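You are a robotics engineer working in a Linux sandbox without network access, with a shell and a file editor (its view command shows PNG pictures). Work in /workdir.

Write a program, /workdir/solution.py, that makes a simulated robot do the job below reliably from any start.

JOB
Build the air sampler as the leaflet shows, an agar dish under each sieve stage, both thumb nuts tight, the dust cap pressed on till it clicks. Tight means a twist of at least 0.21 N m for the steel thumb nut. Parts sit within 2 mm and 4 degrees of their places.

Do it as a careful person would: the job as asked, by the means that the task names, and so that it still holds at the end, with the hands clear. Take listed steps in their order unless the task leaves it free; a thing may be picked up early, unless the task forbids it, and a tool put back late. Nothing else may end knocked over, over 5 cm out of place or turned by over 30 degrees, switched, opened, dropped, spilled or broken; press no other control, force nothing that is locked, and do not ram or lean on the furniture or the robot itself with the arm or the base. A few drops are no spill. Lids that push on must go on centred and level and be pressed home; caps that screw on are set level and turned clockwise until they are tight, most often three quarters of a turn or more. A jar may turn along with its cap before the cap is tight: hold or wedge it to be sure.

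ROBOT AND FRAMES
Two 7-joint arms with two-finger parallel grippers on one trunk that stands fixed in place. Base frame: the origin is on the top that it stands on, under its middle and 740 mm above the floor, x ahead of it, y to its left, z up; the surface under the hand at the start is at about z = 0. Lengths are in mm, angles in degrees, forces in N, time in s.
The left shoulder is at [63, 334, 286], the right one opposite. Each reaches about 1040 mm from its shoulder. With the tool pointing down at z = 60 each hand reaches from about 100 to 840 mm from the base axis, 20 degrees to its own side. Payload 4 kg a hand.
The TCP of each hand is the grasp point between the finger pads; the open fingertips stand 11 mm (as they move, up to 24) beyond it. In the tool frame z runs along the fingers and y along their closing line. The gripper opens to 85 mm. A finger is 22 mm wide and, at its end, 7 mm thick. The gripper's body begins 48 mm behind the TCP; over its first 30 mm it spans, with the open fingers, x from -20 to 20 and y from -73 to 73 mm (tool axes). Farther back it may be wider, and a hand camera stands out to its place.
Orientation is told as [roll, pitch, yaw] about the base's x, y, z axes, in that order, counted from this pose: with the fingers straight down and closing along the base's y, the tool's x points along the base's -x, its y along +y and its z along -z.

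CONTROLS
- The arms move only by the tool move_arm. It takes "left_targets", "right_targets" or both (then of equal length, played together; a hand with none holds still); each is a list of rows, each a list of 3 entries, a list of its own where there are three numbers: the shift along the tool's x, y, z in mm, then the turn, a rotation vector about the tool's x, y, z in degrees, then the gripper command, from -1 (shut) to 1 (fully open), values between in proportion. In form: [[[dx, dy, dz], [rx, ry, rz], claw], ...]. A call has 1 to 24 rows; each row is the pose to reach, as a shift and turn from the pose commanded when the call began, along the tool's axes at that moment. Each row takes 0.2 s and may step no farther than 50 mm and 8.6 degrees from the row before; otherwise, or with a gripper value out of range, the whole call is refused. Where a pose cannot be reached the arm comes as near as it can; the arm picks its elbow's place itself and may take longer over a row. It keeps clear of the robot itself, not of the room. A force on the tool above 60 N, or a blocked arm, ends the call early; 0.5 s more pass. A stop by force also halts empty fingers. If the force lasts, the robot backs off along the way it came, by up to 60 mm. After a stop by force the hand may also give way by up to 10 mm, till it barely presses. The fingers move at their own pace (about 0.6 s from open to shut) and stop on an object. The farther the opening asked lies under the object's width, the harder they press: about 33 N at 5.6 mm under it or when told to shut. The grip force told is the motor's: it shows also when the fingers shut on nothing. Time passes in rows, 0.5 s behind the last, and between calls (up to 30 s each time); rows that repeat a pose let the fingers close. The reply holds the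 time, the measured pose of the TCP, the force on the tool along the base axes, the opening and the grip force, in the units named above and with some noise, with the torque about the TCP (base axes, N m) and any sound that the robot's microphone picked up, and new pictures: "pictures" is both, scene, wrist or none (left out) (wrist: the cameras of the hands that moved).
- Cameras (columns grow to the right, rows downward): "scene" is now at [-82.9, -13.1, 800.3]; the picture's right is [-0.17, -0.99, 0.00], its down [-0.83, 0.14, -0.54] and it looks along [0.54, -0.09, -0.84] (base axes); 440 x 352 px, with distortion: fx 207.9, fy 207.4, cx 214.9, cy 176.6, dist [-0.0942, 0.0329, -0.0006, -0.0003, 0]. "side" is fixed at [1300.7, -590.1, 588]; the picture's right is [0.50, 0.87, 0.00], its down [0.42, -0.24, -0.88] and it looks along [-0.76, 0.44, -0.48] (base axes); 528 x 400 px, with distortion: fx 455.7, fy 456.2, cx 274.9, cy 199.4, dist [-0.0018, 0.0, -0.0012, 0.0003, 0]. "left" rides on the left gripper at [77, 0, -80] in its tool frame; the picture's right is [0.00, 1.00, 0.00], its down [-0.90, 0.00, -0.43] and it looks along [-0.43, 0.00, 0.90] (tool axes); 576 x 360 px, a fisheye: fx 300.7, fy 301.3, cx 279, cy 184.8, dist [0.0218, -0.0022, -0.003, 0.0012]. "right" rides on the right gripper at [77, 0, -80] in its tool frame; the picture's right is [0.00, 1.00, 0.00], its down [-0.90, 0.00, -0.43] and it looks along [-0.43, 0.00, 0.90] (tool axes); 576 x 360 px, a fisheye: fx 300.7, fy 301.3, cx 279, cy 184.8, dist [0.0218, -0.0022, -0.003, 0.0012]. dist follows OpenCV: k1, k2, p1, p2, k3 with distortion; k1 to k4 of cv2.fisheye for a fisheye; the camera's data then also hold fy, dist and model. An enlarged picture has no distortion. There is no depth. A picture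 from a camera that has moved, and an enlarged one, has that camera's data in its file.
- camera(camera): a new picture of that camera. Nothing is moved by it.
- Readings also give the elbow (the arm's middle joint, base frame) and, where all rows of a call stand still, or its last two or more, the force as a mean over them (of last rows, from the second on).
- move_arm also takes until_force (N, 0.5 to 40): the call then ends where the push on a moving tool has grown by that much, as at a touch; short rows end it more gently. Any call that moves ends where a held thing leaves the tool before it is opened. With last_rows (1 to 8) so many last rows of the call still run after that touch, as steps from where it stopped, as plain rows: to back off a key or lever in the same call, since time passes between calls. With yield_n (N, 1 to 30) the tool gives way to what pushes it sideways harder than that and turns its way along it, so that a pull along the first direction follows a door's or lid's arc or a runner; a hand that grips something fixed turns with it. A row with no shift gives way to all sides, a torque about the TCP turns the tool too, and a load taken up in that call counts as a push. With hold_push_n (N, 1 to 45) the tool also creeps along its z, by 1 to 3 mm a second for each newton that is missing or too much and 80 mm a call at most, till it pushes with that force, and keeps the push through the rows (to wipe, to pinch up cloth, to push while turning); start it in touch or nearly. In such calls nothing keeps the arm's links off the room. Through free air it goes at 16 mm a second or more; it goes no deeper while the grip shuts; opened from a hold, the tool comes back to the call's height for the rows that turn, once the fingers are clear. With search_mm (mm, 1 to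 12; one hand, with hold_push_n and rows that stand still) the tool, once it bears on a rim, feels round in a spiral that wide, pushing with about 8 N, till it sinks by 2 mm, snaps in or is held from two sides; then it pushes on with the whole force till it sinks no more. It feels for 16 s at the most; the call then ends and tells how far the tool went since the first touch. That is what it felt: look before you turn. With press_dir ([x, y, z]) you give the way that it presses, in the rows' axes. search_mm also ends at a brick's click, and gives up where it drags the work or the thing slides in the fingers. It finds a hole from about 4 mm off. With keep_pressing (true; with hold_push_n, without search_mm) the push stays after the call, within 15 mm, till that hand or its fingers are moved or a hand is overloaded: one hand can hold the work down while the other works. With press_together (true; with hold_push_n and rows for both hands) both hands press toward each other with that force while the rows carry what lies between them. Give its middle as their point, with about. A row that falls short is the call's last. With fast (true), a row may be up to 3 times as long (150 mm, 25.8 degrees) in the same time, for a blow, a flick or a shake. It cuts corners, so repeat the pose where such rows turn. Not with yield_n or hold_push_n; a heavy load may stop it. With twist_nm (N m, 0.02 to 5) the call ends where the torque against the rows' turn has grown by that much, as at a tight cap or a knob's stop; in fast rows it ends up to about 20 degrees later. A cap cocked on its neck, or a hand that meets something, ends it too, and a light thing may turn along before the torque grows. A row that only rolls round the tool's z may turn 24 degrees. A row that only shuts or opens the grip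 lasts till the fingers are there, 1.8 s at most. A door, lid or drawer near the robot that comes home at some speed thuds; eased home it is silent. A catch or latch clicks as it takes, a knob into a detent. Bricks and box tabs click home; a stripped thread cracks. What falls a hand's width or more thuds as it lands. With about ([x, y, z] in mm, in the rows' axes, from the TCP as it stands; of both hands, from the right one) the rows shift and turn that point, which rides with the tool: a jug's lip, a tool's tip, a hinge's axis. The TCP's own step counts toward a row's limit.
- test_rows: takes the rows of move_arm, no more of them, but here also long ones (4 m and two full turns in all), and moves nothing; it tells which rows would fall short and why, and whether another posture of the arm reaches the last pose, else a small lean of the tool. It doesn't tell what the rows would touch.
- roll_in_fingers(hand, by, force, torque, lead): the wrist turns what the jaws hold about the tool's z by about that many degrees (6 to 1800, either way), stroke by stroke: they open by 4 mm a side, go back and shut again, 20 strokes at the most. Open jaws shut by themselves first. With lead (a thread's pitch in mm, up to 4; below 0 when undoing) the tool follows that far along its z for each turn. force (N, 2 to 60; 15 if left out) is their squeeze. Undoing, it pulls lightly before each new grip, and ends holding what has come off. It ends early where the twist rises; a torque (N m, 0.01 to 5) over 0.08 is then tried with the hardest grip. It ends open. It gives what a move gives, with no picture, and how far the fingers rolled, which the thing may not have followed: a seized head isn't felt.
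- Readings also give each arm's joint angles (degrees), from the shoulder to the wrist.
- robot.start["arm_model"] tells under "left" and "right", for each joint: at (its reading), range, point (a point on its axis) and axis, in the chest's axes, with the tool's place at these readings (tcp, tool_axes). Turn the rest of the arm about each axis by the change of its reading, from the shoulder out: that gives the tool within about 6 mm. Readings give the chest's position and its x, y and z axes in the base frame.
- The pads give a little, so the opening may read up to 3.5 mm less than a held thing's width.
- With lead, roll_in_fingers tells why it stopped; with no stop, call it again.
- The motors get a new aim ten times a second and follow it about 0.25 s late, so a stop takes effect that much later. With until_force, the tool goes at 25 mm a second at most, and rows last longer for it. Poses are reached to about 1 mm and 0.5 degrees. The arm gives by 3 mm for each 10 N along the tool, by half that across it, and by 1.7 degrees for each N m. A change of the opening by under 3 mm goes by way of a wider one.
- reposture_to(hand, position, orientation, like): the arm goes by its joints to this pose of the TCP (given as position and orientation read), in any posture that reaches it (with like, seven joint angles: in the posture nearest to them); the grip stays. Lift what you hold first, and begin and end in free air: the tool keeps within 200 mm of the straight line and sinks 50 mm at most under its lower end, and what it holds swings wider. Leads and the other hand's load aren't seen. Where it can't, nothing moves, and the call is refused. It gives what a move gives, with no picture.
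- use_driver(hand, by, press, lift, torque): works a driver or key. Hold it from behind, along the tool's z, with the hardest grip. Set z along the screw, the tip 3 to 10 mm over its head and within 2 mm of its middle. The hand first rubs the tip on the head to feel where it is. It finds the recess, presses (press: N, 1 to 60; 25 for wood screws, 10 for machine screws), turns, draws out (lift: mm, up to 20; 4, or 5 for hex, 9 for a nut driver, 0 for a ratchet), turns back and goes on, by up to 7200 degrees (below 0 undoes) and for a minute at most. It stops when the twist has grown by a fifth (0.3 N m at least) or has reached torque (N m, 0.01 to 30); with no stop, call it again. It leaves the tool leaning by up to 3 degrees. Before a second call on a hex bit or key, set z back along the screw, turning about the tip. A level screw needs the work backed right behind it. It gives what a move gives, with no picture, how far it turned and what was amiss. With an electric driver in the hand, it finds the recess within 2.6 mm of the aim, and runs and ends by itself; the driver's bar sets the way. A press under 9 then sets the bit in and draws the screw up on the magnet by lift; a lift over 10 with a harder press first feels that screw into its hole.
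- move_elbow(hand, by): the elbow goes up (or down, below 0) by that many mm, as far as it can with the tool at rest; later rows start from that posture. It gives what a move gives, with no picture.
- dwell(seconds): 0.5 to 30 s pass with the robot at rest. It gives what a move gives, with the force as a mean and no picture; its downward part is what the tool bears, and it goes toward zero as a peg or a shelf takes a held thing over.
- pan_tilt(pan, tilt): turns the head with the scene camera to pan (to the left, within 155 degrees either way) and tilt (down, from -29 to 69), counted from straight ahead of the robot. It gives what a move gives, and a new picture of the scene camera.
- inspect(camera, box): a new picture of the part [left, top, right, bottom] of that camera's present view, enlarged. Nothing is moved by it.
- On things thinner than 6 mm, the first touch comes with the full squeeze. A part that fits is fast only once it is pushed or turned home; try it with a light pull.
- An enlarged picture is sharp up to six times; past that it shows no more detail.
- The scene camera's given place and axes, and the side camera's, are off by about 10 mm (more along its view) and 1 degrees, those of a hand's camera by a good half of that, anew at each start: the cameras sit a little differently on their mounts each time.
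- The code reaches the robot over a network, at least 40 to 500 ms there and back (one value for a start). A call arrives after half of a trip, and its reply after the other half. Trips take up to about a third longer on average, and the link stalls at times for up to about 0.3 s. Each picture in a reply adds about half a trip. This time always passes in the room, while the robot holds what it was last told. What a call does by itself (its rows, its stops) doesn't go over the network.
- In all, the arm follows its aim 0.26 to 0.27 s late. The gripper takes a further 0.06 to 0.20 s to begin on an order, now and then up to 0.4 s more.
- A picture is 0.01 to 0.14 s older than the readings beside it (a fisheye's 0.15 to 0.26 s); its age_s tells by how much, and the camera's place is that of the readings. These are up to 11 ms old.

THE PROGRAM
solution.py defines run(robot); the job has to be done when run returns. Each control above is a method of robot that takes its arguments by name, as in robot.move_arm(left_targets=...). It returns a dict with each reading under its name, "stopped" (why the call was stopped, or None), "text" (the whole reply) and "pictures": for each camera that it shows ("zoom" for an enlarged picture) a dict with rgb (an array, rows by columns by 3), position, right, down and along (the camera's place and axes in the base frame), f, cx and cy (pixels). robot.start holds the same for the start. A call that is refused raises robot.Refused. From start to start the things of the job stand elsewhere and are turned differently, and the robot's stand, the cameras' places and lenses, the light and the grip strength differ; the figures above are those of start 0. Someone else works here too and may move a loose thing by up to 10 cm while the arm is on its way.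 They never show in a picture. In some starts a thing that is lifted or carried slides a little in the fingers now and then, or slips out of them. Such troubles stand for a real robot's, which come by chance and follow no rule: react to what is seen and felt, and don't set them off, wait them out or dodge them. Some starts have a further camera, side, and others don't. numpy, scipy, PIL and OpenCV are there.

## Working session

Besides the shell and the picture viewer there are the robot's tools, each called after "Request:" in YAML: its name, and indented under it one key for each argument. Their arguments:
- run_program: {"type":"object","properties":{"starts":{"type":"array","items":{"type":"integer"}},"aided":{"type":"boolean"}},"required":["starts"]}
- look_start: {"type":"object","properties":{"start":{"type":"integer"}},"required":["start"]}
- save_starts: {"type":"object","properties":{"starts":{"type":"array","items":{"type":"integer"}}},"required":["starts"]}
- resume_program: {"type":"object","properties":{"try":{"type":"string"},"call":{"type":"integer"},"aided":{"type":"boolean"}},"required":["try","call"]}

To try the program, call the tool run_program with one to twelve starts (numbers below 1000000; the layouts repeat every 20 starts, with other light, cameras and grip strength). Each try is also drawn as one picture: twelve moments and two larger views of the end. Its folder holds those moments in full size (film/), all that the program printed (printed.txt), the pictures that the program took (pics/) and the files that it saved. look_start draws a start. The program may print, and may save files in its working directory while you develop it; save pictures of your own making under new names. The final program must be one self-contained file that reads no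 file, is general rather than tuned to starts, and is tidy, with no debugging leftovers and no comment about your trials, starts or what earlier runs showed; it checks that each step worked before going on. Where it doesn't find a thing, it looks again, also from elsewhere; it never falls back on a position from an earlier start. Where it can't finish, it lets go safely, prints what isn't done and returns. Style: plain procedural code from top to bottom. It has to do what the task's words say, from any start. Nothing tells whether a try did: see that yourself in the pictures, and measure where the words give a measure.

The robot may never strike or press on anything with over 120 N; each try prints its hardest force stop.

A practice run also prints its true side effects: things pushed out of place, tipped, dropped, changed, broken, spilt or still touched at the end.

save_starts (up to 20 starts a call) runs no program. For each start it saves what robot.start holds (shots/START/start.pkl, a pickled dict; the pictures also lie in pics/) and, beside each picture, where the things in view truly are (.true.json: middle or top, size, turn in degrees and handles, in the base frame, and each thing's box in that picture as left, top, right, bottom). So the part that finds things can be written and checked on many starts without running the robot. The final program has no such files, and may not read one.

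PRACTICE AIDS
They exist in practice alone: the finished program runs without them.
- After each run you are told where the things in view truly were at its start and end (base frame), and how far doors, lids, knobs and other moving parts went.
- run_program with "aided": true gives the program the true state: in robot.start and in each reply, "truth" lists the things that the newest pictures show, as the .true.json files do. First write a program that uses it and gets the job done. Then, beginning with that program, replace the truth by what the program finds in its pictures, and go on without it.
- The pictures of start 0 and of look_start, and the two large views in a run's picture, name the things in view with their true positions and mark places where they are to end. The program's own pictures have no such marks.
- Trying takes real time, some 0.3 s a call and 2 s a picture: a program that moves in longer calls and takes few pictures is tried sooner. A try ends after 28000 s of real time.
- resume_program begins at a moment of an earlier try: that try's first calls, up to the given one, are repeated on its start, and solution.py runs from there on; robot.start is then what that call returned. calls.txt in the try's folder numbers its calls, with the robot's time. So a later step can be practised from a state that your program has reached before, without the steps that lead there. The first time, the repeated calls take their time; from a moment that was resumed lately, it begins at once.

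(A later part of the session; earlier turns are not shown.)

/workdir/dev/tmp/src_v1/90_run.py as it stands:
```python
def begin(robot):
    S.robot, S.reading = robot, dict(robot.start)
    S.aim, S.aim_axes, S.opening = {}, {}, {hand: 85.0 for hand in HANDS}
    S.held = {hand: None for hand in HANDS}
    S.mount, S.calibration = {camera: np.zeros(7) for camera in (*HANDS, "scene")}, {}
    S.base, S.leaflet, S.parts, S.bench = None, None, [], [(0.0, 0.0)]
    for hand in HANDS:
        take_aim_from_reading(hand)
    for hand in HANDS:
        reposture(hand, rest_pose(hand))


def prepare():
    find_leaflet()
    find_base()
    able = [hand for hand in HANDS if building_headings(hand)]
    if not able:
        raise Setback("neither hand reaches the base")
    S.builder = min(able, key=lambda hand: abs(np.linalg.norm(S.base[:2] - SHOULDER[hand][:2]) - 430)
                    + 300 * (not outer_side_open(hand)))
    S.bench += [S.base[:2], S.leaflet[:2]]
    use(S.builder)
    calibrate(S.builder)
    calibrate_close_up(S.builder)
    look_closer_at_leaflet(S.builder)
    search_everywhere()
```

```bash
cd /workdir/dev; cat src/40_see.py
```

```text
# ---------------------------------------------------------------- pictures

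def enlarge(camera, box):
    """A pinhole picture of a part of a camera's view."""
    picture = S.robot.inspect(camera=camera, box=[int(value) for value in box])["pictures"]["zoom"]
    left, _, right = np.linalg.svd(np.array([picture["right"], picture["down"], picture["along"]], float).T)
    return SimpleNamespace(camera=camera, rgb=np.asarray(picture["rgb"], np.float32), f=picture["f"],
                           position=np.array(picture["position"], float), axes=left @ right,
                           middle=np.array([picture["cx"], picture["cy"]]))


def zoom(hand, target, radius):
    """An enlarged picture of what lies within the radius round the target."""
    lens = S.lens[hand]
    position, axes = measured(hand)
    looking = axes @ rotation([0, -CAMERA_PITCH, 0]) @ rotation([0, 0, 90])
    raw = SimpleNamespace(camera=hand, position=position + axes @ CAMERA_IN_TOOL, axes=looking, f=1.0, middle=0.0)
    slope = project(raw, target[:3])
    steepness = max(np.linalg.norm(slope), 1e-6)
    middle = np.array([lens["cx"], lens["cy"]]) + lens["f"] * np.arctan(steepness) * slope / steepness
    half = max(36.0, lens["f"] * np.arctan(radius / np.linalg.norm(target[:3] - raw.position)))
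    size = np.array(lens["rgb"].shape[1::-1])
    low, high = np.clip(middle - half, 0, size), np.clip(middle + half, 0, size)
    if (high - low).min() < 24:
        raise Setback(f"the {hand} camera does not face its target")
    view = enlarge(hand, (*low, *high))
    view.tool, view.opening = (position, axes), S.reading[hand + "_gripper_width"]
    return view


def eye(view, mount=None):
    """The camera's place, corrected for how it sits on its mount."""
    return view.position + view.axes @ (S.mount[view.camera] if mount is None else mount)[:3]


def project(view, points, mount=None):
    """Pixels of points. A mount holds the camera's shift, its turn and its lens's error in percent."""
    mount = S.mount[view.camera] if mount is None else mount
    local = (points - eye(view, mount)) @ (view.axes @ rotation(mount[3:6]))
    slope = local[..., :2] / np.maximum(local[..., 2:], 1.0)
    steepness = np.linalg.norm(slope, axis=-1, keepdims=True) + 1e-9
    angle = np.minimum(np.arctan(steepness) * (1 + mount[6] / 100), 1.5)
    return view.middle + view.f * slope * np.tan(angle) / steepness


def inside(view, pixels, margin=2.0):
    return ((pixels >= margin) & (pixels < np.array(view.rgb.shape[1::-1]) - 1 - margin)).all(-1)


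def sample(image, pixels):
    spots = pixels.reshape(-1, pixels.shape[-2] if pixels.ndim > 1 else 1, 2).astype(np.float32)
    values = cv2.remap(image, spots, None, cv2.INTER_LINEAR, borderMode=cv2.BORDER_REPLICATE)
    return values.reshape(*pixels.shape[:-1], -1)


def pixels_per_mm(view, point):
    return view.f / ((point[:3] - view.position) @ view.axes[:, 2])


def top_view(view, image, centre, half, step):
    """The level plane through the centre as seen in the image, and which of it is in view."""
    ticks = np.arange(-half, half + step / 2, step)
    xs, ys = np.meshgrid(centre[0] + ticks[::8], centre[1] + ticks[::8])
    coarse = project(view, np.stack([xs, ys, np.full_like(xs, centre[2])], -1)).astype(np.float32)
    shrink = np.array([[0.125, 0, 0], [0, 0.125, 0]])
    pixels = cv2.warpAffine(coarse, shrink, (len(ticks),) * 2, flags=cv2.INTER_LINEAR | cv2.WARP_INVERSE_MAP,
                            borderValue=(-1e4, -1e4))
    return cv2.remap(image, pixels, None, cv2.INTER_LINEAR, borderMode=cv2.BORDER_REPLICATE), inside(view, pixels)


def edge_field(image, faint):
    """Edges as doubled-angle vectors, of about length 1 where they are clear, whatever their sign."""
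    gx, gy = (cv2.Sobel(image, cv2.CV_32F, *order, scale=0.125) for order in ((1, 0), (0, 1)))
    xx, yy, xy = (gx * gx).mean(-1), (gy * gy).mean(-1), (gx * gy).mean(-1)
    around = cv2.dilate(xx + yy, np.ones((3, 3)))
    return np.stack([xx - yy, 2 * xy], -1) / (around + faint ** 2)[..., None]


def hue_and_saturation(view, rgb):
    """With the light's colour taken out; the bench, which fills most of a picture, is bluish grey."""
    light = np.median(view.rgb[::8, ::8].reshape(-1, 3), axis=0) / BENCH_TINT
    hue, saturation = [], []
    for colour in (rgb / (light / light.max()), rgb):
        hsv = cv2.cvtColor(colour.astype(np.float32).reshape(-1, 1, 3), cv2.COLOR_RGB2HSV).reshape(rgb.shape)
        hue.append(hsv[..., 0])
        saturation.append(hsv[..., 1])
    return hue[0], np.minimum(*saturation)


# ---------------------------------------------------------------- outlines of the things

def ring(radius, z, weight=1.0, centre=(0.0, 0.0), gap=1.5):
    """A circular edge as rows of point, tangent and weight."""
    out = compass(np.linspace(0, 360, max(int(2 * np.pi * radius / gap), 32), endpoint=False))
    return np.c_[[*centre, z] + radius * out, np.cross(UP[:3], out), np.full(len(out), weight)]


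def rectangle(half_length, half_width, z, gap=2.0):
    """A level rectangle; its short sides weigh as much as its long ones."""
    corners = np.array([[1, 1, 0], [-1, 1, 0], [-1, -1, 0], [1, -1, 0]]) * [half_length, half_width, 0] + [0, 0, z]
    sides = []
    for start, end in zip(corners, np.roll(corners, -1, 0)):
        length = np.linalg.norm(end - start)
        points = np.linspace(start, end, int(length / gap))[1:-1]
        sides.append(np.c_[points, np.tile(np.r_[(end - start) / length, 2 * half_width / length], (len(points), 1))])
    return np.vstack(sides)


def outline_of(kind):
    rings = [ring(*corner) for corner in PROFILES.get(kind, []) if corner[2]]
    if kind == "yoke":
        rings = [ring(9.0, 10.0, 0.5)] + [ring(5.0, 10.0, 0.3, (x, 0)) for x in (-ROD_OFFSET, ROD_OFFSET)]
    return np.vstack(rings + ([rectangle(*OBLONGS[kind])] if kind in OBLONGS else []))


OUTLINES = {kind: outline_of(kind) for kind in (*PROFILES, *OBLONGS)}


def placed(points, place):
    return place[:3] + points @ place_axes(place).T


def behind_fingers(view, points):
    position, axes = view.tool
    rays = (points + np.linspace(0, 0.9, 19)[:, None, None] * (eye(view) - points) - position) @ axes
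    beside = np.abs(rays[..., 1]) - view.opening / 2
    return ((np.abs(rays[..., 0]) < 13) & (beside > -1) & (beside < 18) & (rays[..., 2] < fingertip(view.opening) + 1)).any(0)


def facing(view, kind, place):
    """The rows of the outline that the thing itself does not hide from the view."""
    outline = OUTLINES[kind]
    if kind not in PROFILES:
        return outline
    sight = (eye(view) - place[:3]) @ place_axes(place) - outline[:, :3]
    sight /= np.linalg.norm(sight, axis=1, keepdims=True)
    rays = outline[:, :3] + np.r_[0.5:8:0.5, 8:50:2][:, None, None] * sight
    radii, heights, _ = np.array(PROFILES[kind]).T
    surface = np.interp(np.hypot(rays[..., 0], rays[..., 1]), np.minimum.accumulate(radii[::-1])[::-1], heights)
    return outline[(rays[..., 2] > surface - 0.05).all(0)]


def outline_in(view, kind, place):
    """The outline as the view shows it: points in the thing's frame, pixels, normals, weights and the share in view."""
    outline = facing(view, kind, place)
    points = placed(outline[:, :3], place)
    pixels = project(view, points)
    along = project(view, placed(outline[:, :3] + 0.1 * outline[:, 3:6], place)) - pixels
    normals = along[:, ::-1] * [1, -1] / (np.linalg.norm(along, axis=1, keepdims=True) + 1e-9)
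    shown = inside(view, pixels) & ~behind_fingers(view, points)
    return SimpleNamespace(points=outline[shown, :3], pixels=pixels[shown], normals=normals[shown],
                           weights=outline[shown, 6], share=outline[shown, 6].sum() / max(outline[:, 6].sum(), 1))


def agreement(view, seen, pixels, scale):
    """How well the picture's edges at these pixels run along the outline's, point by point."""
    blur = 0.6 if scale < 3 else 0.9
    fields = view.__dict__.setdefault("edges", {})
    if blur not in fields:
        fields[blur] = edge_field(cv2.GaussianBlur(view.rgb, (0, 0), blur), FAINT_EDGE / (0.4 + blur))
    x, y = seen.normals.T
    return (sample(fields[blur], pixels) * np.c_[x * x - y * y, 2 * x * y]).sum(-1)


def support(view, kind, place):
    """How well the picture's edges bear out a thing at a place, from 0 to about 1."""
    seen, scale = outline_in(view, kind, place), pixels_per_mm(view, place)
    if seen.share < 0.5:
        return 0.0
    slack = np.array([-1, 0, 1])[:, None, None] * max(0.2 * scale, 1.0)
    return np.average(agreement(view, seen, seen.pixels + slack * seen.normals, scale).max(0), weights=seen.weights) * np.sqrt(seen.share)


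def best_of(view, kind, place, changes):
    """Tries all these changes of the place, and gives the place that the picture's edges bear out best."""
    seen = outline_in(view, kind, place)
    if seen.share < 0.3:
        return place
    pick = slice(None, None, 1 + len(seen.points) // 300)
    seen = SimpleNamespace(**{name: getattr(seen, name)[pick] for name in ("points", "pixels", "normals", "weights")})
    slopes = np.array([project(view, placed(seen.points, place + step)) - seen.pixels for step in np.eye(6)], np.float32)
    scores = [agreement(view, seen, seen.pixels + np.tensordot(batch, slopes, 1), pixels_per_mm(view, place)) @ seen.weights
              for batch in np.array_split(changes.astype(np.float32), 1 + len(changes) // 2000)]
    return place + changes[np.argmax(np.concatenate(scores))]


def changes_along(*ways):
    """All combinations of steps along the ways, each given as a direction, a reach and a step."""
    ticks = np.meshgrid(*[np.arange(-round(reach / step), round(reach / step) + 1) * step for _, reach, step in ways])
    return np.stack(ticks, -1).reshape(-1, len(ways)) @ np.array([direction for direction, _, _ in ways])


def edge_matches(view, kind, place, window):
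    """For the outline's points, the nearest clear edge within the window (mm) along their normals."""
    seen, scale = outline_in(view, kind, place), pixels_per_mm(view, place)
    seen.view, normals = view, seen.normals
    if len(normals) < 8:
        return seen
    offsets = np.arange(-8, 9) * max(window * scale, 2.0) / 7
    smooth = cv2.GaussianBlur(view.rgb, (0, 0), max(0.6, 0.1 * scale))
    spots = seen.pixels[:, None] + offsets[:, None] * normals[:, None]
    aside = 0.25 * scale * (normals[:, ::-1] * [1, -1])[:, None]
    rise = sum(sample(smooth, spots + step * aside + 0.5 * normals[:, None])
               - sample(smooth, spots + step * aside - 0.5 * normals[:, None]) for step in (-1, 0, 1)) / 3
    strength = np.sqrt((rise ** 2).mean(-1)) * scale
    before, middle, after = strength[:, :-2], strength[:, 1:-1], strength[:, 2:]
    merit = (middle > before) * (middle >= after) * np.sqrt(middle) * np.exp(-1.5 * (offsets[1:-1] / offsets[-2]) ** 2)
    rows, best = np.arange(len(normals)), merit.argmax(1)
    before, middle, after = before[rows, best], middle[rows, best], after[rows, best]
    shift = offsets[best + 1] + 0.5 * (offsets[1] - offsets[0]) * (after - before) / np.maximum(2 * middle - before - after, 1e-6)
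    seen.pixels = seen.pixels + (merit[rows, best] > 0)[:, None] * shift[:, None] * normals
    seen.weights = (merit[rows, best] > 0) * np.sqrt(seen.weights) * middle / np.hypot(middle, 4 * FAINT_EDGE) / scale
    return seen


def misfit(match, place, mount=None):
    """How far the outline lies from its matched edges, in mm, eased for strays and scaled for least squares."""
    gaps = ((project(match.view, placed(match.points, place), mount) - match.pixels) * match.normals).sum(1)
    gaps = gaps * match.weights / EDGE_ERROR
    return np.sign(gaps) * np.sqrt(np.log1p(gaps ** 2) * 40 / max(len(gaps), 40))


def refine(view, kind, place, spread, windows):
    """The place that best fits the view's edges. The spread tells how far each figure may stray."""
    expected, spread = place, np.array(spread, float)
    free = spread > 0
    place = np.array(place, float)
    for window in windows:
        match = edge_matches(view, kind, place, window)

        def residuals(values):
            place[free] = values
            return np.r_[misfit(match, place), (values - expected[free]) / spread[free]]

        place[free] = least_squares(residuals, place[free], method="lm", max_nfev=80).x
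    return place


def towards_eye(view, place):
    """The change of a place that raises it by 1 mm and leaves it where it is in the picture."""
    sight = eye(view) - place[:3]
    return np.r_[sight / sight[2], 0.0, 0.0, 0.0]


def fit(view, kind, place, reach, rise=0.0, turn=0.0, tip=None):
    """The place of a thing that may be off by so much sideways, in height, in yaw, and tipped as given."""
    scale = pixels_per_mm(view, place)
    step, size = max(0.25, 1.0 / scale), np.abs(OUTLINES[kind][:, 0]).max()
    depth_step = 1.5 * step * (eye(view)[2] - place[2]) / size
    for share, coarseness in ((1.0, 1.4), (0.2, 1.0)):
        ways = [(ALONG_X, max(share * reach, 3 * step), coarseness * step), (ALONG_Y, max(share * reach, 3 * step), coarseness * step)]
        if rise:
            ways.append((towards_eye(view, place), max(share * rise, depth_step / 2), coarseness * depth_step / 2))
        if turn:
            ways.append((ABOUT_Z, share * turn, np.degrees(coarseness * step / size)))
        if tip is not None:
            ways.append((tip, 15.0 * share, np.degrees(2 * coarseness * step / size)))
        place = best_of(view, kind, place, changes_along(*ways))
    spread = np.array([1.0, 1.0, 2.0 * (rise > 0), 1.0 * (turn > 0)] + [2.0 * (tip is not None)] * 2)
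    return refine(view, kind, place, spread * max(1.0, 2 / scale * 3), (1.8 * step, 1.4 * step))


# ---------------------------------------------------------------- finding things

def likely_places(view, kind, centre, half, count):
    """The places near the centre where the edges on the thing's top fit best, by trying them all."""
    oblong = kind in OBLONGS
    outline = rectangle(*OBLONGS[kind], 1.0) if oblong else np.vstack([ring(*circle, gap=0.5) for circle in TOP_RINGS[kind]])
    step = max(1.5, half / 150) if oblong else max(0.5, half / 320)
    reach = int(np.linalg.norm(outline[:, :2], axis=1).max() / step) + 3
    size = 8 * step * np.ceil((half + (110 if oblong else 30)) / step / 8)
    fields = view.__dict__.setdefault("planes", {})
    for z in np.unique(outline[:, 2].round()):
        if (z, size, *centre[:3]) not in fields:
            smooth = cv2.GaussianBlur(view.rgb, (0, 0), max(0.3, 0.5 * step * pixels_per_mm(view, centre)))
            image, seen = top_view(view, smooth, centre[:3] + [0, 0, z], size, step)
            fields[z, size, *centre[:3]] = edge_field(image, FAINT_EDGE * min(step, 1.0)) * seen[..., None]
    yaws, totals = np.arange(0, 180, 2.5) if oblong else [0.0], []
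    for yaw in yaws:
        turned, total = rotation([0, 0, yaw]), 0.0
        cells = np.round(outline[:, :3] @ turned.T / step).astype(int) + reach
        doubled = 2 * np.radians(bearing(outline[:, 3:6]) + yaw + 90)
        for z in np.unique(outline[:, 2].round()):
            level = outline[:, 2].round() == z
            for layer, wave in enumerate((np.cos, np.sin)):
                kernel = np.zeros((2 * reach + 1,) * 2)
                np.add.at(kernel, (cells[level, 1], cells[level, 0]), (wave(doubled) * outline[:, 6])[level] / outline[:, 6].sum())
                total = total + cv2.filter2D(fields[z, size, *centre[:3]][..., layer], -1, kernel)
        totals.append(cv2.GaussianBlur(total, (0, 0), 0.7))
    total, best = np.max(totals, 0), np.argmax(totals, 0)
    peaks = np.argwhere((total == cv2.dilate(total, np.ones((int(15 / step),) * 2))) & (total > 0.1))
    peaks = [(i, j) for i, j in peaks[np.argsort(-total[tuple(peaks.T)])] if np.abs(np.array([i, j]) * step - size).max() <= half]
    return [place_at(centre[0] + j * step - size, centre[1] + i * step - size, centre[2], yaws[best[i, j]])
            for i, j in peaks[:count]]


def colour_at(view, place, radius, z):
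    """The median colour on a circle round the thing's axis."""
    return np.median(sample(view.rgb, project(view, placed(ring(radius, z)[:, :3], place))), axis=0)


def name_by_looks(view, kind, place):
    """The name of the thing, if its colours suit the kind."""
    if kind == "stage":
        hue, saturation = hue_and_saturation(view, colour_at(view, place, 20.7, 26))
        name = min(STAGE_HUES, key=lambda colour: abs(wrap(hue - STAGE_HUES[colour])))
        return name if saturation > 0.22 else None
    radius, z = {"dish": (11, 10), "cone": (22, 20), "yoke": (13, 10), "nut": (9, 15), "cap": (8, 16)}[kind]
    face, bench = colour_at(view, place, radius, z), np.median(view.rgb[::8, ::8])
    hue, saturation = hue_and_saturation(view, face)
    if kind == "dish":
        suits = saturation > 0.12 and 20 < hue < 75 and hue_and_saturation(view, colour_at(view, place, 22, 13))[1] < 0.7 * saturation
    elif kind == "yoke":
        suits = face.mean() < 0.75 * bench
    elif kind == "cap":
        suits = saturation < 0.15 and min(face.mean(), colour_at(view, place, 2, z).mean()) > 1.1 * bench
    else:
        suits = max(saturation, hue_and_saturation(view, colour_at(view, place, *TOP_RINGS[kind][0]))[1]) < 0.3
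    return kind if suits else None


def sightings(view, kind, centre, half, count=8):
    """The things of one kind that the view shows near the centre."""
    found = []
    for place in likely_places(view, kind, centre, half, count):
        name = name_by_looks(view, kind, place)
        if name is not None:
            if kind in OBLONGS:
                place = refine(view, kind, place, (2, 2, 0, 2, 0, 0), (2.5, 1.5))
            found.append(SimpleNamespace(kind=kind, name=name, place=place, view=view, score=support(view, kind, place)))
    return found


def leaflet_in(view):
    """How well the leaflet's coloured drawings fit the view at best, and the middle of its lower edge there."""
    step, half, slope = 6.0, 1056.0, np.radians(LEAFLET_SLOPE)
    hue, saturation = hue_and_saturation(view, view.rgb)
    paper = np.clip(5 * (view.rgb[..., 0] / np.percentile(view.rgb[..., 0], 35) - 1.25), 0, 1) * (saturation < 0.25)
    layers = []
    for colour, _, up in LEAFLET_SPOTS:
        ink = np.exp(-(wrap(hue - STAGE_HUES[colour]) / (25 if colour in COLOURS[:2] else 14)) ** 2)
        ink = ink * np.clip(5 * saturation - 1.2, 0, 1)
        image, seen = top_view(view, np.dstack([ink, paper]).astype(np.float32), UP[:3] * up * np.sin(slope), half, step)
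        ink, around = (cv2.GaussianBlur(image[..., i] * seen, (0, 0), blur / step) for i, blur in enumerate((12, 25)))
        layers.append(np.sqrt(np.minimum(ink, 0.4)) * np.minimum(3 * around, 1))
    best = (0.0, None)
    for yaw in np.arange(0, 360, 2.5):
        total = 0.0
        for layer, (_, along, up) in zip(layers, LEAFLET_SPOTS):
            dx, dy, _ = (along * compass(yaw) + up * np.cos(slope) * compass(yaw + 90)) / step
            total = total + cv2.warpAffine(layer, np.array([[1, 0, -dx], [0, 1, -dy]]), layer.shape) / len(layers)
        _, score, _, (i, j) = cv2.minMaxLoc(total)
        if score > best[0]:
            best = (score, place_at(i * step - half, j * step - half, yaw=yaw))
    return best
```

```bash
cd /workdir/dev; cat src/50_stock.py src/60_handle.py src/90_run.py; cat t_1.py; cat t_4.py
```

```text
# ---------------------------------------------------------------- taking stock

def use(hand):
    """Gets the other arm out of this one's way."""
    for other in HANDS:
        if other != hand:
            park(other)


def hidden(view, point, things):
    sight = eye(view) - point
    ray = point + np.arange(2.0, min(np.linalg.norm(sight) - 60, 300), 4.0)[:, None] * sight / np.linalg.norm(sight)
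    return distances(ray, np.array(things)).min() < 0


def top_of(thing):
    return placed(UP[:3] * KINDS[thing.kind].height, thing.place)


def loose_parts():
    return [part for part in S.parts if not part.fitted]


def overlap(one, other):
    """Whether two things would stand in one another."""
    return any(distances(top_of(a)[None] * [1, 1, 0], np.array(part_obstacles(b))).min() < 0.6 * KINDS[a.kind].radius
               for a, b in ((one, other), (other, one)))


def parts_in(view, centre, half):
    """The parts that the view shows on the bench; of two claims on one spot the stronger stands."""
    fixed = obstacles(view.camera, loose_parts())
    claims = [seen for kind in KINDS for seen in sightings(view, kind, centre, half, 3 if kind == "yoke" else 7)
              if seen.score > KINDS[kind].least and not hidden(view, top_of(seen), fixed)]
    kept = []
    for seen in sorted(claims, key=lambda claim: KINDS[claim.kind].least - claim.score):
        if not any(overlap(seen, other) or hidden(view, top_of(seen), part_obstacles(other))
                   or hidden(view, top_of(other), part_obstacles(seen)) for other in kept):
            kept.append(seen)
    return kept


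def take_stock(hand, centre, radius):
    """Takes a picture round the centre and brings the list of loose parts up to date with it."""
    centre = np.r_[centre[:2], 0.0]
    view = zoom(hand, centre, radius)
    seen, unseen = parts_in(view, centre, radius), loose_parts()
    for sighting in seen:
        part = next((part for part in unseen if part.kind == sighting.kind and overlap(part, sighting)), None)
        if part is None:
            part = SimpleNamespace(kind=sighting.kind, fitted=False, failures=0)
            S.parts.append(part)
        part.name, part.place = sighting.name, sighting.place
        unseen = [other for other in unseen if other is not part]
        S.bench.append(part.place[:2])
    for part in unseen:
        top = top_of(part)
        in_view = (np.abs(top - centre)[:2].max() < radius - 5 and inside(view, project(view, top), 50)
                   and not behind_fingers(view, top[None])[0] and not hidden(view, top, obstacles(hand, [part])))
        gone = in_view and support(view, part.kind, part.place) < 0.7 * KINDS[part.kind].least
        if gone or any(overlap(part, sighting) for sighting in seen):
            forget(part)


def forget(part):
    S.parts = [other for other in S.parts if other is not part]


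def missing():
    names = [part.name for part in S.parts]
    return [name for name in sorted(set(STEPS)) if names.count(name) < STEPS.count(name)]


def bench_spots(hand, around, shift=0.0):
    """The middles of the pictures that cover this hand's side of the bench, the nearest first."""
    spots = [np.array([x + shift, SIDE[hand] * (y + shift), 0.0]) for x in (40, 360, 680, 980) for y in (90, 400)]
    return sorted(spots, key=lambda spot: np.linalg.norm(spot[:2] - around[:2]))


def find_leaflet():
    height, width = np.shape(S.lens["scene"]["rgb"])[:2]
    best = (0.0, None)
    for pan, tilt in ((0, 69), (0, 45), (50, 60), (-50, 60), (140, 69), (-140, 69)):
        note(S.robot.pan_tilt(pan=pan, tilt=tilt))
        best = max(best, leaflet_in(enlarge("scene", (0, 0, width, height))), key=lambda found: found[0])
        if best[0] > 0.25:
            break
    if best[0] < 0.15:
        raise Setback("the leaflet is nowhere to be seen")
    S.leaflet = best[1]


def look_closer_at_leaflet(hand):
    middle = S.leaflet[:3] + 80 * compass(S.leaflet[3] + 90) + 160 * UP[:3]
    if np.linalg.norm(middle - S.base[:3]) < 420 and middle[0] > 0 and go_and_view(hand, middle, (380, 460)):
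        score, place = leaflet_in(zoom(hand, middle, 260))
        if score > 0.25 and np.linalg.norm(place[:2] - S.leaflet[:2]) < 60:
            S.leaflet = place


def base_in(view, centre, half):
    """The base's place as this view alone tells it, or None."""
    leaflet = leaflet_obstacles()
    places = [refine(view, "base", place, (3, 3, 8, 1, 1, 1), (5.0, 2.5, 1.5, 1.0))
              for place in likely_places(view, "base", centre, half, 3) if not hidden(view, place[:3], leaflet)]
    best = max(places, key=lambda place: support(view, "base", place), default=None)
    return best if best is not None and support(view, "base", best) > 0.6 else None


def find_base():
    for shift in (0.0, -150.0):
        for hand in reversed(HANDS):
            use(hand)
            for spot in bench_spots(hand, np.array([380.0, 0.0]), shift):
                if go_and_view(hand, spot, (480, 600, 720)):
                    place = base_in(zoom(hand, spot, 300), spot, 300)
                    if place is not None:
                        S.base = place_at(*place[:2], yaw=place[3])
                        return
    raise Setback("the sampler's base is nowhere to be seen")


def adjust_camera(hand, matches):
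    """Solves for the camera's mount and the base's place from the edges matched in several views."""
    expected = np.r_[np.zeros(7), S.base[:2], 0.0, S.base[3]]
    spread = np.array([8, 8, 8, 1, 1, 1, 0.3, 30, 30, 0.05, 5])

    def residuals(values):
        gaps = [misfit(match, place_at(*values[7:]), values[:7]) for match in matches]
        return np.concatenate(gaps + [(values - expected) / spread])

    def rough(values):
        return np.sign(residuals(values)) * np.sqrt(np.expm1(np.minimum(residuals(values) ** 2, 50)))

    values = np.r_[S.mount[hand], S.base[:4]]
    for function in (rough, residuals):
        values = least_squares(function, values, x_scale=spread, max_nfev=40).x
    S.mount[hand], S.base = values[:7], place_at(*values[7:])


def calibrate(hand):
    """Finds how the hand's camera sits on its mount, by looking at the base from several sides."""
    outward, views, matches = bearing(S.base[:3] - SHOULDER[hand]), [], []
    for turn, lean, aside, span in ((-115, 0, 0, 330), (-40, 25, 120, 400), (-40, 25, -120, 400),
                                    (20, 0, 0, 330), (50, 40, 0, 400), (115, 0, 0, 330)):
        def wish(poses, spans):
            return np.abs(wrap(poses[:, 3] - outward - turn)) + 0.7 * np.abs(poses[:, 4] - lean) + 0.2 * spans

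        if go_and_view(hand, S.base[:3] + aside * compass(outward + turn + 90), (span, span + 70, span + 140), wish):
            view = zoom(hand, S.base, 135)
            place = base_in(view, S.base, 35)
            if place is not None:
                place[3] = S.base[3] + wrap(2 * (place[3] - S.base[3])) / 2
                views.append(view)
                matches.append(edge_matches(view, "base", place, 1.0))
    if len(views) < 4:
        raise Setback(f"the {hand} camera does not see the base from enough sides")
    adjust_camera(hand, matches)
    for window in (2.5, 1.2):
        S.calibration[hand] = [edge_matches(view, "base", S.base, window) for view in views]
        adjust_camera(hand, S.calibration[hand])


def calibrate_close_up(hand):
    """Adds views of the base's ring from where the parts will be held."""
    matches = S.calibration[hand]
    for heading in building_headings(hand)[::-1]:
        travel(hand, np.r_[S.base[:2], 72.0, heading, 0.0], 66.0)
        view = zoom(hand, S.base[:3] + (SEAT_Z + SPIGOT) * UP[:3], 42)
        place = fit(view, "seat", S.base, 5.0, 6.0)
        if support(view, "seat", place) > 0.4:
            matches.append(edge_matches(view, "seat", place, 0.4))
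    adjust_camera(hand, matches)


def search(hand, shift=0.0):
    """Looks over the hand's side of the bench until no part is missing."""
    use(hand)
    if hand not in S.calibration:
        base = S.base
        try:
            calibrate(hand)
        finally:
            S.base = base
    for spot in bench_spots(hand, S.base, shift):
        if missing() and go_and_view(hand, spot, (450, 560, 700)):
            take_stock(hand, spot, 290)


def search_everywhere(name=None):
    """Searches with both hands, and again from elsewhere, until the named part (or every part) is known."""
    for shift in (0.0, -160.0, 80.0):
        for hand in sorted(HANDS, key=lambda hand: hand != S.builder):
            if missing() if name is None else name in missing():
                try:
                    search(hand, shift)
                except Setback as setback:
                    print(setback)


# ---------------------------------------------------------------- picking up

def backed_off(poses, distance):
    return poses - distance * np.concatenate([tool_axes(poses)[..., 2], 0 * poses[..., :2]], -1)


def grasp_poses(part, headings, lean):
    """Poses with the pads on the part's axis and the fingers' lowest corner at its gripping height."""
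    kind, side = KINDS[part.kind], -1 if lean < 0 else 1
    poses = np.c_[np.zeros((len(headings), 3)), headings, np.full(len(headings), lean)]
    axes = tool_axes(poses)
    corner = part.place[:3] + kind.grip * UP[:3] - side * 11 * max(1 - abs(lean) / 45, 0) ** 2 * compass(poses[:, 3])
    poses[:, :3] = corner + side * 11 * axes[..., 0] - fingertip(kind.width) * axes[..., 2]
    return poses


def grasps(hand, part, lean, skew=0):
    """Clear grasps of the part with this lean, the roomiest first. Skew turns the fingers off the yoke's length."""
    kind, things = KINDS[part.kind], obstacles(hand, [part])
    headings = np.arange(0.0, 360, 10)
    if kind.half_length:
        headings = part.place[3] + np.unique([skew, -skew, 180 + skew, 180 - skew])
    width = kind.width / np.cos(np.radians(skew)) + 22 * np.tan(np.radians(skew))
    found = []
    for pose in grasp_poses(part, headings, lean):
        way = np.array([backed_off(pose, distance) for distance in (0, 20, 45, LOOK_BACK)] + [pose + 45 * UP])
        arm = posture(hand, way)
        if not arm.good.all():
            continue
        for opening in (width + 16, width + 8):
            gap = clearance(hand, way, opening, things).min()
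            if gap > 4:
                merit = min(gap, 25) + opening - width - 0.06 * arm.turned[0]
                found.append(SimpleNamespace(hand=hand, pose=pose, opening=opening, skew=skew, merit=merit))
                break
    return sorted(found, key=lambda grasp: -grasp.merit)


def grasp_choices(part):
    """Grasps by preference: upright by the building hand, else leaning as little as may be."""
    skews = (0, 15, 30, 42) if KINDS[part.kind].half_length else (0,)
    options = [(hand, lean, skew) for hand in HANDS for lean in (0, 8, -8, 16, -16, 24, -24, 32, -32, 40, 48, 55) for skew in skews]

    def effort(option):
        hand, lean, skew = option
        return abs(lean) + skew + (0 if hand == S.builder else 10 if outer_side_open(hand) else 200)

    for hand, lean, skew in sorted(options, key=effort):
        yield from grasps(hand, part, lean, skew)[:3]


def approach(part):
    """Brings a hand to where it looks down its fingers at the part, and gives the grasp."""
    for _, grasp in zip(range(6), grasp_choices(part)):
        if grasp.hand not in S.calibration:
            search(grasp.hand)
        use(grasp.hand)
        try:
            travel(grasp.hand, backed_off(grasp.pose, LOOK_BACK), 85.0)
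            return grasp
        except Blocked:
            continue
    raise Setback(f"the {part.name} cannot be reached")


def hold_as_placed(hand, part, place):
    position, axes = measured(hand)
    S.held[hand] = SimpleNamespace(part=part, origin=(place[:3] - position) @ axes, axes=axes.T @ place_axes(place))


def held_place(hand):
    held, (position, axes) = S.held[hand], measured(hand)
    turned = axes @ held.axes
    upright = turned[:, 2]
    return np.r_[position + axes @ held.origin, bearing(turned[:, 0]), np.degrees(np.arcsin([-upright[1], upright[0]]))]


def close_up(hand, kind, place):
    size = KINDS[kind]
    return zoom(hand, place[:3] + size.height / 2 * UP[:3], max(size.radius, size.half_length, size.height / 2) + 14)


def locate(hand, part, reach):
    """Measures the part's place in a close picture. Tells whether it is within reach of where it was thought."""
    view = close_up(hand, part.kind, part.place)
    place = fit(view, part.kind, part.place, reach, turn=4.0 * (part.kind in OBLONGS))
    found = support(view, part.kind, place) > CLEAR_SUPPORT
    if found:
        part.place = place
    return found


def pick_up(part):
    """Takes the part off the bench and gives the hand that holds it."""
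    grasp, kind = approach(part), KINDS[part.kind]
    hand, heading, lean = grasp.hand, grasp.pose[3], grasp.pose[4]
    if part.place[2] == 0:
        take_stock(hand, part.place, 125)
    choices = grasps(hand, part, lean, grasp.skew) if any(other is part for other in S.parts) else []
    choices = [choice for choice in choices if abs(wrap(choice.pose[3] - heading)) < 25]
    if not choices:
        raise Moved(f"the {part.name} is not where it was")
    grasp, yaw = choices[0], part.place[3]
    glide(hand, backed_off(grasp.pose, 34 if part.kind != "cone" else 40), grasp.opening)
    if not locate(hand, part, 6):
        raise Moved(f"the {part.name} is not where it was")
    heading = grasp.pose[3] + (wrap(2 * (part.place[3] - yaw)) / 2 if kind.half_length else 0)
    pose = grasp_poses(part, [heading], lean)[0]
    settle(hand, backed_off(pose, kind.height - kind.grip + 6), 1.2)
    if feel_along(hand, pose, 7.0, 3.0):
        raise Setback(f"the fingers met something on the way to the {part.name}")
    width = set_fingers(hand, kind.width - 7)[hand + "_gripper_width"]
    if not -4 < width - kind.width < (12 if grasp.skew else 2):
        raise Setback(f"the fingers closed to {width:.0f} mm on the {part.name}")
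    place = part.place + [0, 0, 0, wrap(2 * (heading - part.place[3])) / 2 if kind.half_length else 0, 0, 0]
    hold_as_placed(hand, part, place)
    S.held[hand].origin[1] = 0.0
    forget(part)
    glide(hand, pose + 30 * UP, speed=12.0)
    return hand


# ---------------------------------------------------------------- putting down

def look_at_load(hand):
    """Measures how the part sits between the fingers. It is taken to have slid or tipped only if that fits clearly better."""
    kind, expected, pivot = S.held[hand].part.kind, held_place(hand), measured(hand)[1][:, 1]
    view, turn = close_up(hand, kind, expected), 3.0 * (kind in OBLONGS)
    tip = np.r_[np.cross(KINDS[kind].height * UP[:3], np.radians(pivot)), 0.0, pivot[:2]]
    place = fit(view, kind, expected, 2.5, turn=turn)
    place = better_of(view, kind, place, fit(view, kind, expected - 2 * ALONG_Z, 6.0, 6.0, turn / 3))
    if support(view, kind, place) < CLEAR_SUPPORT + 0.1:
        place = better_of(view, kind, place, fit(view, kind, expected - 2 * ALONG_Z, 5.0, 6.0, tip=tip))
    hold_as_placed(hand, S.held[hand].part, place)


def better_of(view, kind, plain, other):
    return other if support(view, kind, other) > support(view, kind, plain) + 0.04 else plain


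def carry_pose(held, spot, heading):
    """The pose that holds the part upright with its underside at the spot."""
    upright = held.axes[:, 2]
    lean = np.degrees(np.arctan2(upright[0], -upright[2]))
    pose = np.r_[0.0, 0.0, 0.0, heading, lean if abs(lean) > 1.0 else 0.0]
    pose[:3] = spot[:3] - tool_axes(pose) @ held.origin
    return pose


def release(hand, rise):
    """Opens the fingers a little and lifts them off the part."""
    part = S.held[hand].part
    part.place = held_place(hand)
    S.held[hand] = None
    S.parts.append(part)
    set_fingers(hand, S.reading[hand + "_gripper_width"] + 14)
    glide(hand, S.aim[hand] + rise * UP, speed=15.0)
    return part


def free_spots(hand):
    """Poses that put the held part on a free piece of bench where the building hand can take it upright."""
    held, things = S.held[hand], obstacles(hand)
    kind = KINDS[held.part.kind]
    spots = lattice((-100, -600, 0), (900, 600, 0), 25)[:, :3]
    spots = spots[Delaunay(np.array(S.bench)).find_simplex(spots[:, :2]) >= 0]
    room = distances(spots + 5 * UP[:3], things).min(1) - max(kind.radius, kind.half_length)
    costs = (0.15 * np.abs(np.linalg.norm(spots - SHOULDER[S.builder] * [1, 1, 0], axis=1) - 430)
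             + 0.03 * np.linalg.norm(spots - S.aim[hand][:3], axis=1) - np.minimum(room, 55))
    for spot in spots[np.argsort(costs)][np.sort(np.flatnonzero(room[np.argsort(costs)] > 8))][:150]:
        for turn in (0, 30, -30, 60, -60, 90, -90):
            pose = carry_pose(held, spot, bearing(spot - SHOULDER[hand]) + turn)
            way = np.array([pose, pose + 60 * UP])
            if posture(hand, way).good.all() and clearance(hand, way, kind.width + 14, things, held).min() > 10:
                there = SimpleNamespace(kind=held.part.kind, place=place_at(*spot, pose[3]))
                if hand != S.builder or grasps(S.builder, there, 0):
                    yield spot, pose[3]
                    break


def set_aside(hand):
    """Puts the held part down on the bench."""
    for _, (spot, heading) in zip(range(5), free_spots(hand)):
        try:
            travel(hand, carry_pose(S.held[hand], spot + 16 * UP[:3], heading))
        except Blocked:
            continue
        feel_along(hand, carry_pose(S.held[hand], spot - 8 * UP[:3], heading), 3.0, 2.0)
        part = release(hand, 45)
        part.place = place_at(*part.place[:2], yaw=part.place[3])
        return part
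    raise Setback("there is no free spot on the bench")


# ---------------------------------------------------------------- building

def building_headings(hand):
    """The headings in which the hand fits down between the tie rods, the easiest first."""
    headings = S.base[3] + np.array([40.0, -40.0, 140.0, -140.0])
    arms = [posture(hand, np.array([np.r_[S.base[:2], z, heading, 0] for z in (50, 150, 250)])) for heading in headings]
    return [headings[i] for i in np.argsort([arm.turned[0] for arm in arms]) if arms[i].good.all()]


def seat_for(kind):
    """Where the next part of this kind belongs, how far above that it first meets something, and the hand's heading."""
    hand, fitted = S.builder, [part for part in S.parts if part.fitted]
    stages = [part for part in fitted if part.kind == "stage"]
    below = stages[-1].place if stages else S.base
    heading = building_headings(hand)[0]
    if kind in ("dish", "stage", "cone"):
        centre = below[:2] + np.clip(S.base[:2] - below[:2], -0.5, 0.5)
        return np.r_[centre, SEAT_Z + STAGE_PITCH * len(stages)], 5.0 if kind == "dish" else 13.0, heading
    cone = next(part for part in fitted if part.kind == "cone")
    along = min((S.base[3], S.base[3] + 180), key=lambda turn: posture(hand, np.r_[S.base[:2], 190, turn, 0]).turned)
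    if kind == "yoke":
        return np.r_[(cone.place[:2] + S.base[:2]) / 2, COLLAR_Z], 26.0, along
    if kind == "nut":
        rod = rod_places()[sum(part.kind == "nut" for part in fitted)]
        return np.r_[rod[:2], COLLAR_Z + KINDS["yoke"].height], 9.0, bearing(rod - SHOULDER[hand])
    return np.r_[cone.place[:2], cone.place[2] + KINDS["cone"].height - 12], 12.0, heading


def ease_off(hand):
    """Takes the push off what the hand bears on: the arm gives by 0.3 mm for each newton."""
    take_aim_from_reading(hand)
    for _ in range(3):
        push = S.reading[hand + "_contact_force"][2]
        if push > 3.0:
            follow(hand, [S.aim[hand] + 0.3 * push * UP] * 2)
            take_aim_from_reading(hand)


def lower_onto(hand, seat, entry, heading):
    """Lowers the held part onto its seat, feeling round for it if need be. Tells whether it got there."""
    def seated():
        return held_place(hand)[2] - seat[2] < 1.3

    look_at_load(hand)
    pose = carry_pose(S.held[hand], seat, heading)
    settle(hand, pose + (entry + 2.5) * UP)
    feel_along(hand, pose - 6 * UP, 9.0, 1.0)
    if not seated():
        follow(hand, [S.aim[hand]] * 4, hold_push_n=9.0, search_mm=4.0)
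    home = seated()
    ease_off(hand)
    return home


def put_in_place(hand):
    part = S.held[hand].part
    seat, entry, heading = seat_for(part.kind)
    travel(hand, carry_pose(S.held[hand], seat + (entry + 12) * UP[:3], heading))
    for _ in range(3):
        if lower_onto(hand, seat, entry, heading):
            break
        glide(hand, carry_pose(S.held[hand], seat + (entry + 12) * UP[:3], heading), speed=8.0)
    else:
        raise Setback(f"the {part.name} does not go into its place")
    release(hand, 36)
    part.place[2], part.place[4:] = seat[2], 0.0
    if not locate(hand, part, 4) or np.linalg.norm(part.place[:3] - seat) > 2.5:
        raise Setback(f"the {part.name} is not in its place")
    part.fitted = True


def fetch_and_fit(name):
    if name not in [part.name for part in loose_parts()]:
        search_everywhere(name)
    parts = [part for part in loose_parts() if part.name == name]
    if not parts:
        raise Setback(f"no {name} is to be seen")
    part = min(parts, key=lambda part: np.linalg.norm(part.place[:2] - S.base[:2]) + 300 * part.failures)
    hand = pick_up(part)
    if hand != S.builder or S.aim[hand][4] != 0:
        hand = pick_up(set_aside(hand))
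    put_in_place(hand)


def begin(robot):
    S.robot, S.reading = robot, dict(robot.start)
    S.lens = robot.start["pictures"]
    S.aim, S.aim_axes, S.rests, S.opening = {}, {}, {}, {hand: 85.0 for hand in HANDS}
    S.held = {hand: None for hand in HANDS}
    S.mount, S.calibration = {camera: np.zeros(7) for camera in (*HANDS, "scene")}, {}
    S.base, S.leaflet, S.parts, S.bench = None, None, [], [(0.0, 0.0)]
    for hand in HANDS:
        take_aim_from_reading(hand)
    for hand in HANDS:
        reposture(hand, rest_pose(hand))


def prepare():
    find_leaflet()
    find_base()
    able = [hand for hand in HANDS if building_headings(hand)]
    if not able:
        raise Setback("neither hand reaches the base")
    S.builder = min(able, key=lambda hand: abs(np.linalg.norm(S.base[:2] - SHOULDER[hand][:2]) - 430)
                    + 300 * (not outer_side_open(hand)))
    S.bench += [S.base[:2], S.leaflet[:2]]
    use(S.builder)
    calibrate(S.builder)
    calibrate_close_up(S.builder)
    look_closer_at_leaflet(S.builder)
    search_everywhere()


def run(robot):
    try:
        begin(Spy(robot)); prepare(); checkpoint('prepared')
        for name in STEPS[:12]:
            fetch_and_fit(name); checkpoint(name)
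    except Exception: traceback.print_exc(file=__import__('sys').stdout)
    dump()
def words(r): return ' | '.join(l for l in r['text'].split('\n') if not l.startswith(('left','right','chest','head','time')))[:500]
def cap_test(hand):
    part=S.held[hand].part; seat,entry,heading=seat_for('cap')
    travel(hand, carry_pose(S.held[hand], seat + (entry + 12) * UP[:3], heading)); look_at_load(hand); checkpoint('above cap')
    pose=carry_pose(S.held[hand],seat,heading); settle(hand,pose+(entry+2.5)*UP)
    for f in(5.,8.,16.,28.):
        r=follow(hand,line(S.aim[hand],pose-16*UP,1.5),until_force=f); say('CAP',f,held_place(hand)[:3]-seat,words(r))
    look_at_load(hand); say('CAP at',held_place(hand)[:3]-seat)
    release(hand,36); part.fitted=True; part.place[4:]=0; locate(hand,part,4)
    set_fingers(hand,0); top=np.r_[seat[:2],part.place[2]+16+fingertip(0),heading,0]; glide(hand,top+5*UP,speed=8.)
    for f in(3.,35.):
        r=follow(hand,line(S.aim[hand],top-18*UP,1.5),until_force=f); say('PRESS',f,measured(hand)[0][2]-fingertip(0)-16-seat[2],words(r))
    glide(hand,top+30*UP,speed=10.)
def nut_test(hand,k):
    part=S.held[hand].part; seat,entry,heading=seat_for('nut')
    if k==0: heading+=100
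    travel(hand, carry_pose(S.held[hand], seat + (entry + 12) * UP[:3], heading)); look_at_load(hand); checkpoint('above nut')
    pose=carry_pose(S.held[hand],seat,heading); settle(hand,pose+(entry+2.5)*UP)
    r=follow(hand,line(S.aim[hand],pose,0.7),until_force=4.); say('NUT touch',held_place(hand)[:3]-seat)
    if k==0:
        for j in range(2):
            rows=[[[0,0,0],[0,0,15.*(i+1)],S.opening[hand]/42.5-1] for i in range(7)]
            r=note(S.robot.move_arm(**{hand+'_targets':rows},hold_push_n=4.,twist_nm=0.15)); say('NUT turned',held_place(hand)[:3]-seat,words(r))
    for j in range(4):
        r=note(S.robot.roll_in_fingers(hand=hand,by=720 if j==0 else 1800,torque=0.3,lead=1.25)); say('NUT rolled',held_place(hand)[:4]-np.r_[seat,0],words(r))
        close_up(hand,'nut',place_at(*seat))
        if 'twist' in words(r) or 'tight' in words(r) or 'torque' in words(r): break
    take_aim_from_reading(hand); S.opening[hand]=S.reading[hand+'_gripper_width']
    release(hand,36); part.fitted=True; part.place=place_at(*seat); locate(hand,part,4)
_put=put_in_place
def put_in_place(hand):
    k=S.held[hand].part.kind
    if k=='cap': cap_test(hand)
    elif k=='nut': nut_test(hand,sum(p.fitted and p.kind=='nut' for p in S.parts))
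    else: _put(hand)
def run(robot):
    try:
        begin(Spy(robot)); prepare(); checkpoint('prepared')
        for name in ('cone','cap','yoke','nut','nut'):
            for k in range(2):
                try: fetch_and_fit(name); break
                except Moved as e: print(e)
            checkpoint(name)
    except Exception: traceback.print_exc(file=__import__('sys').stdout)
    dump()
```

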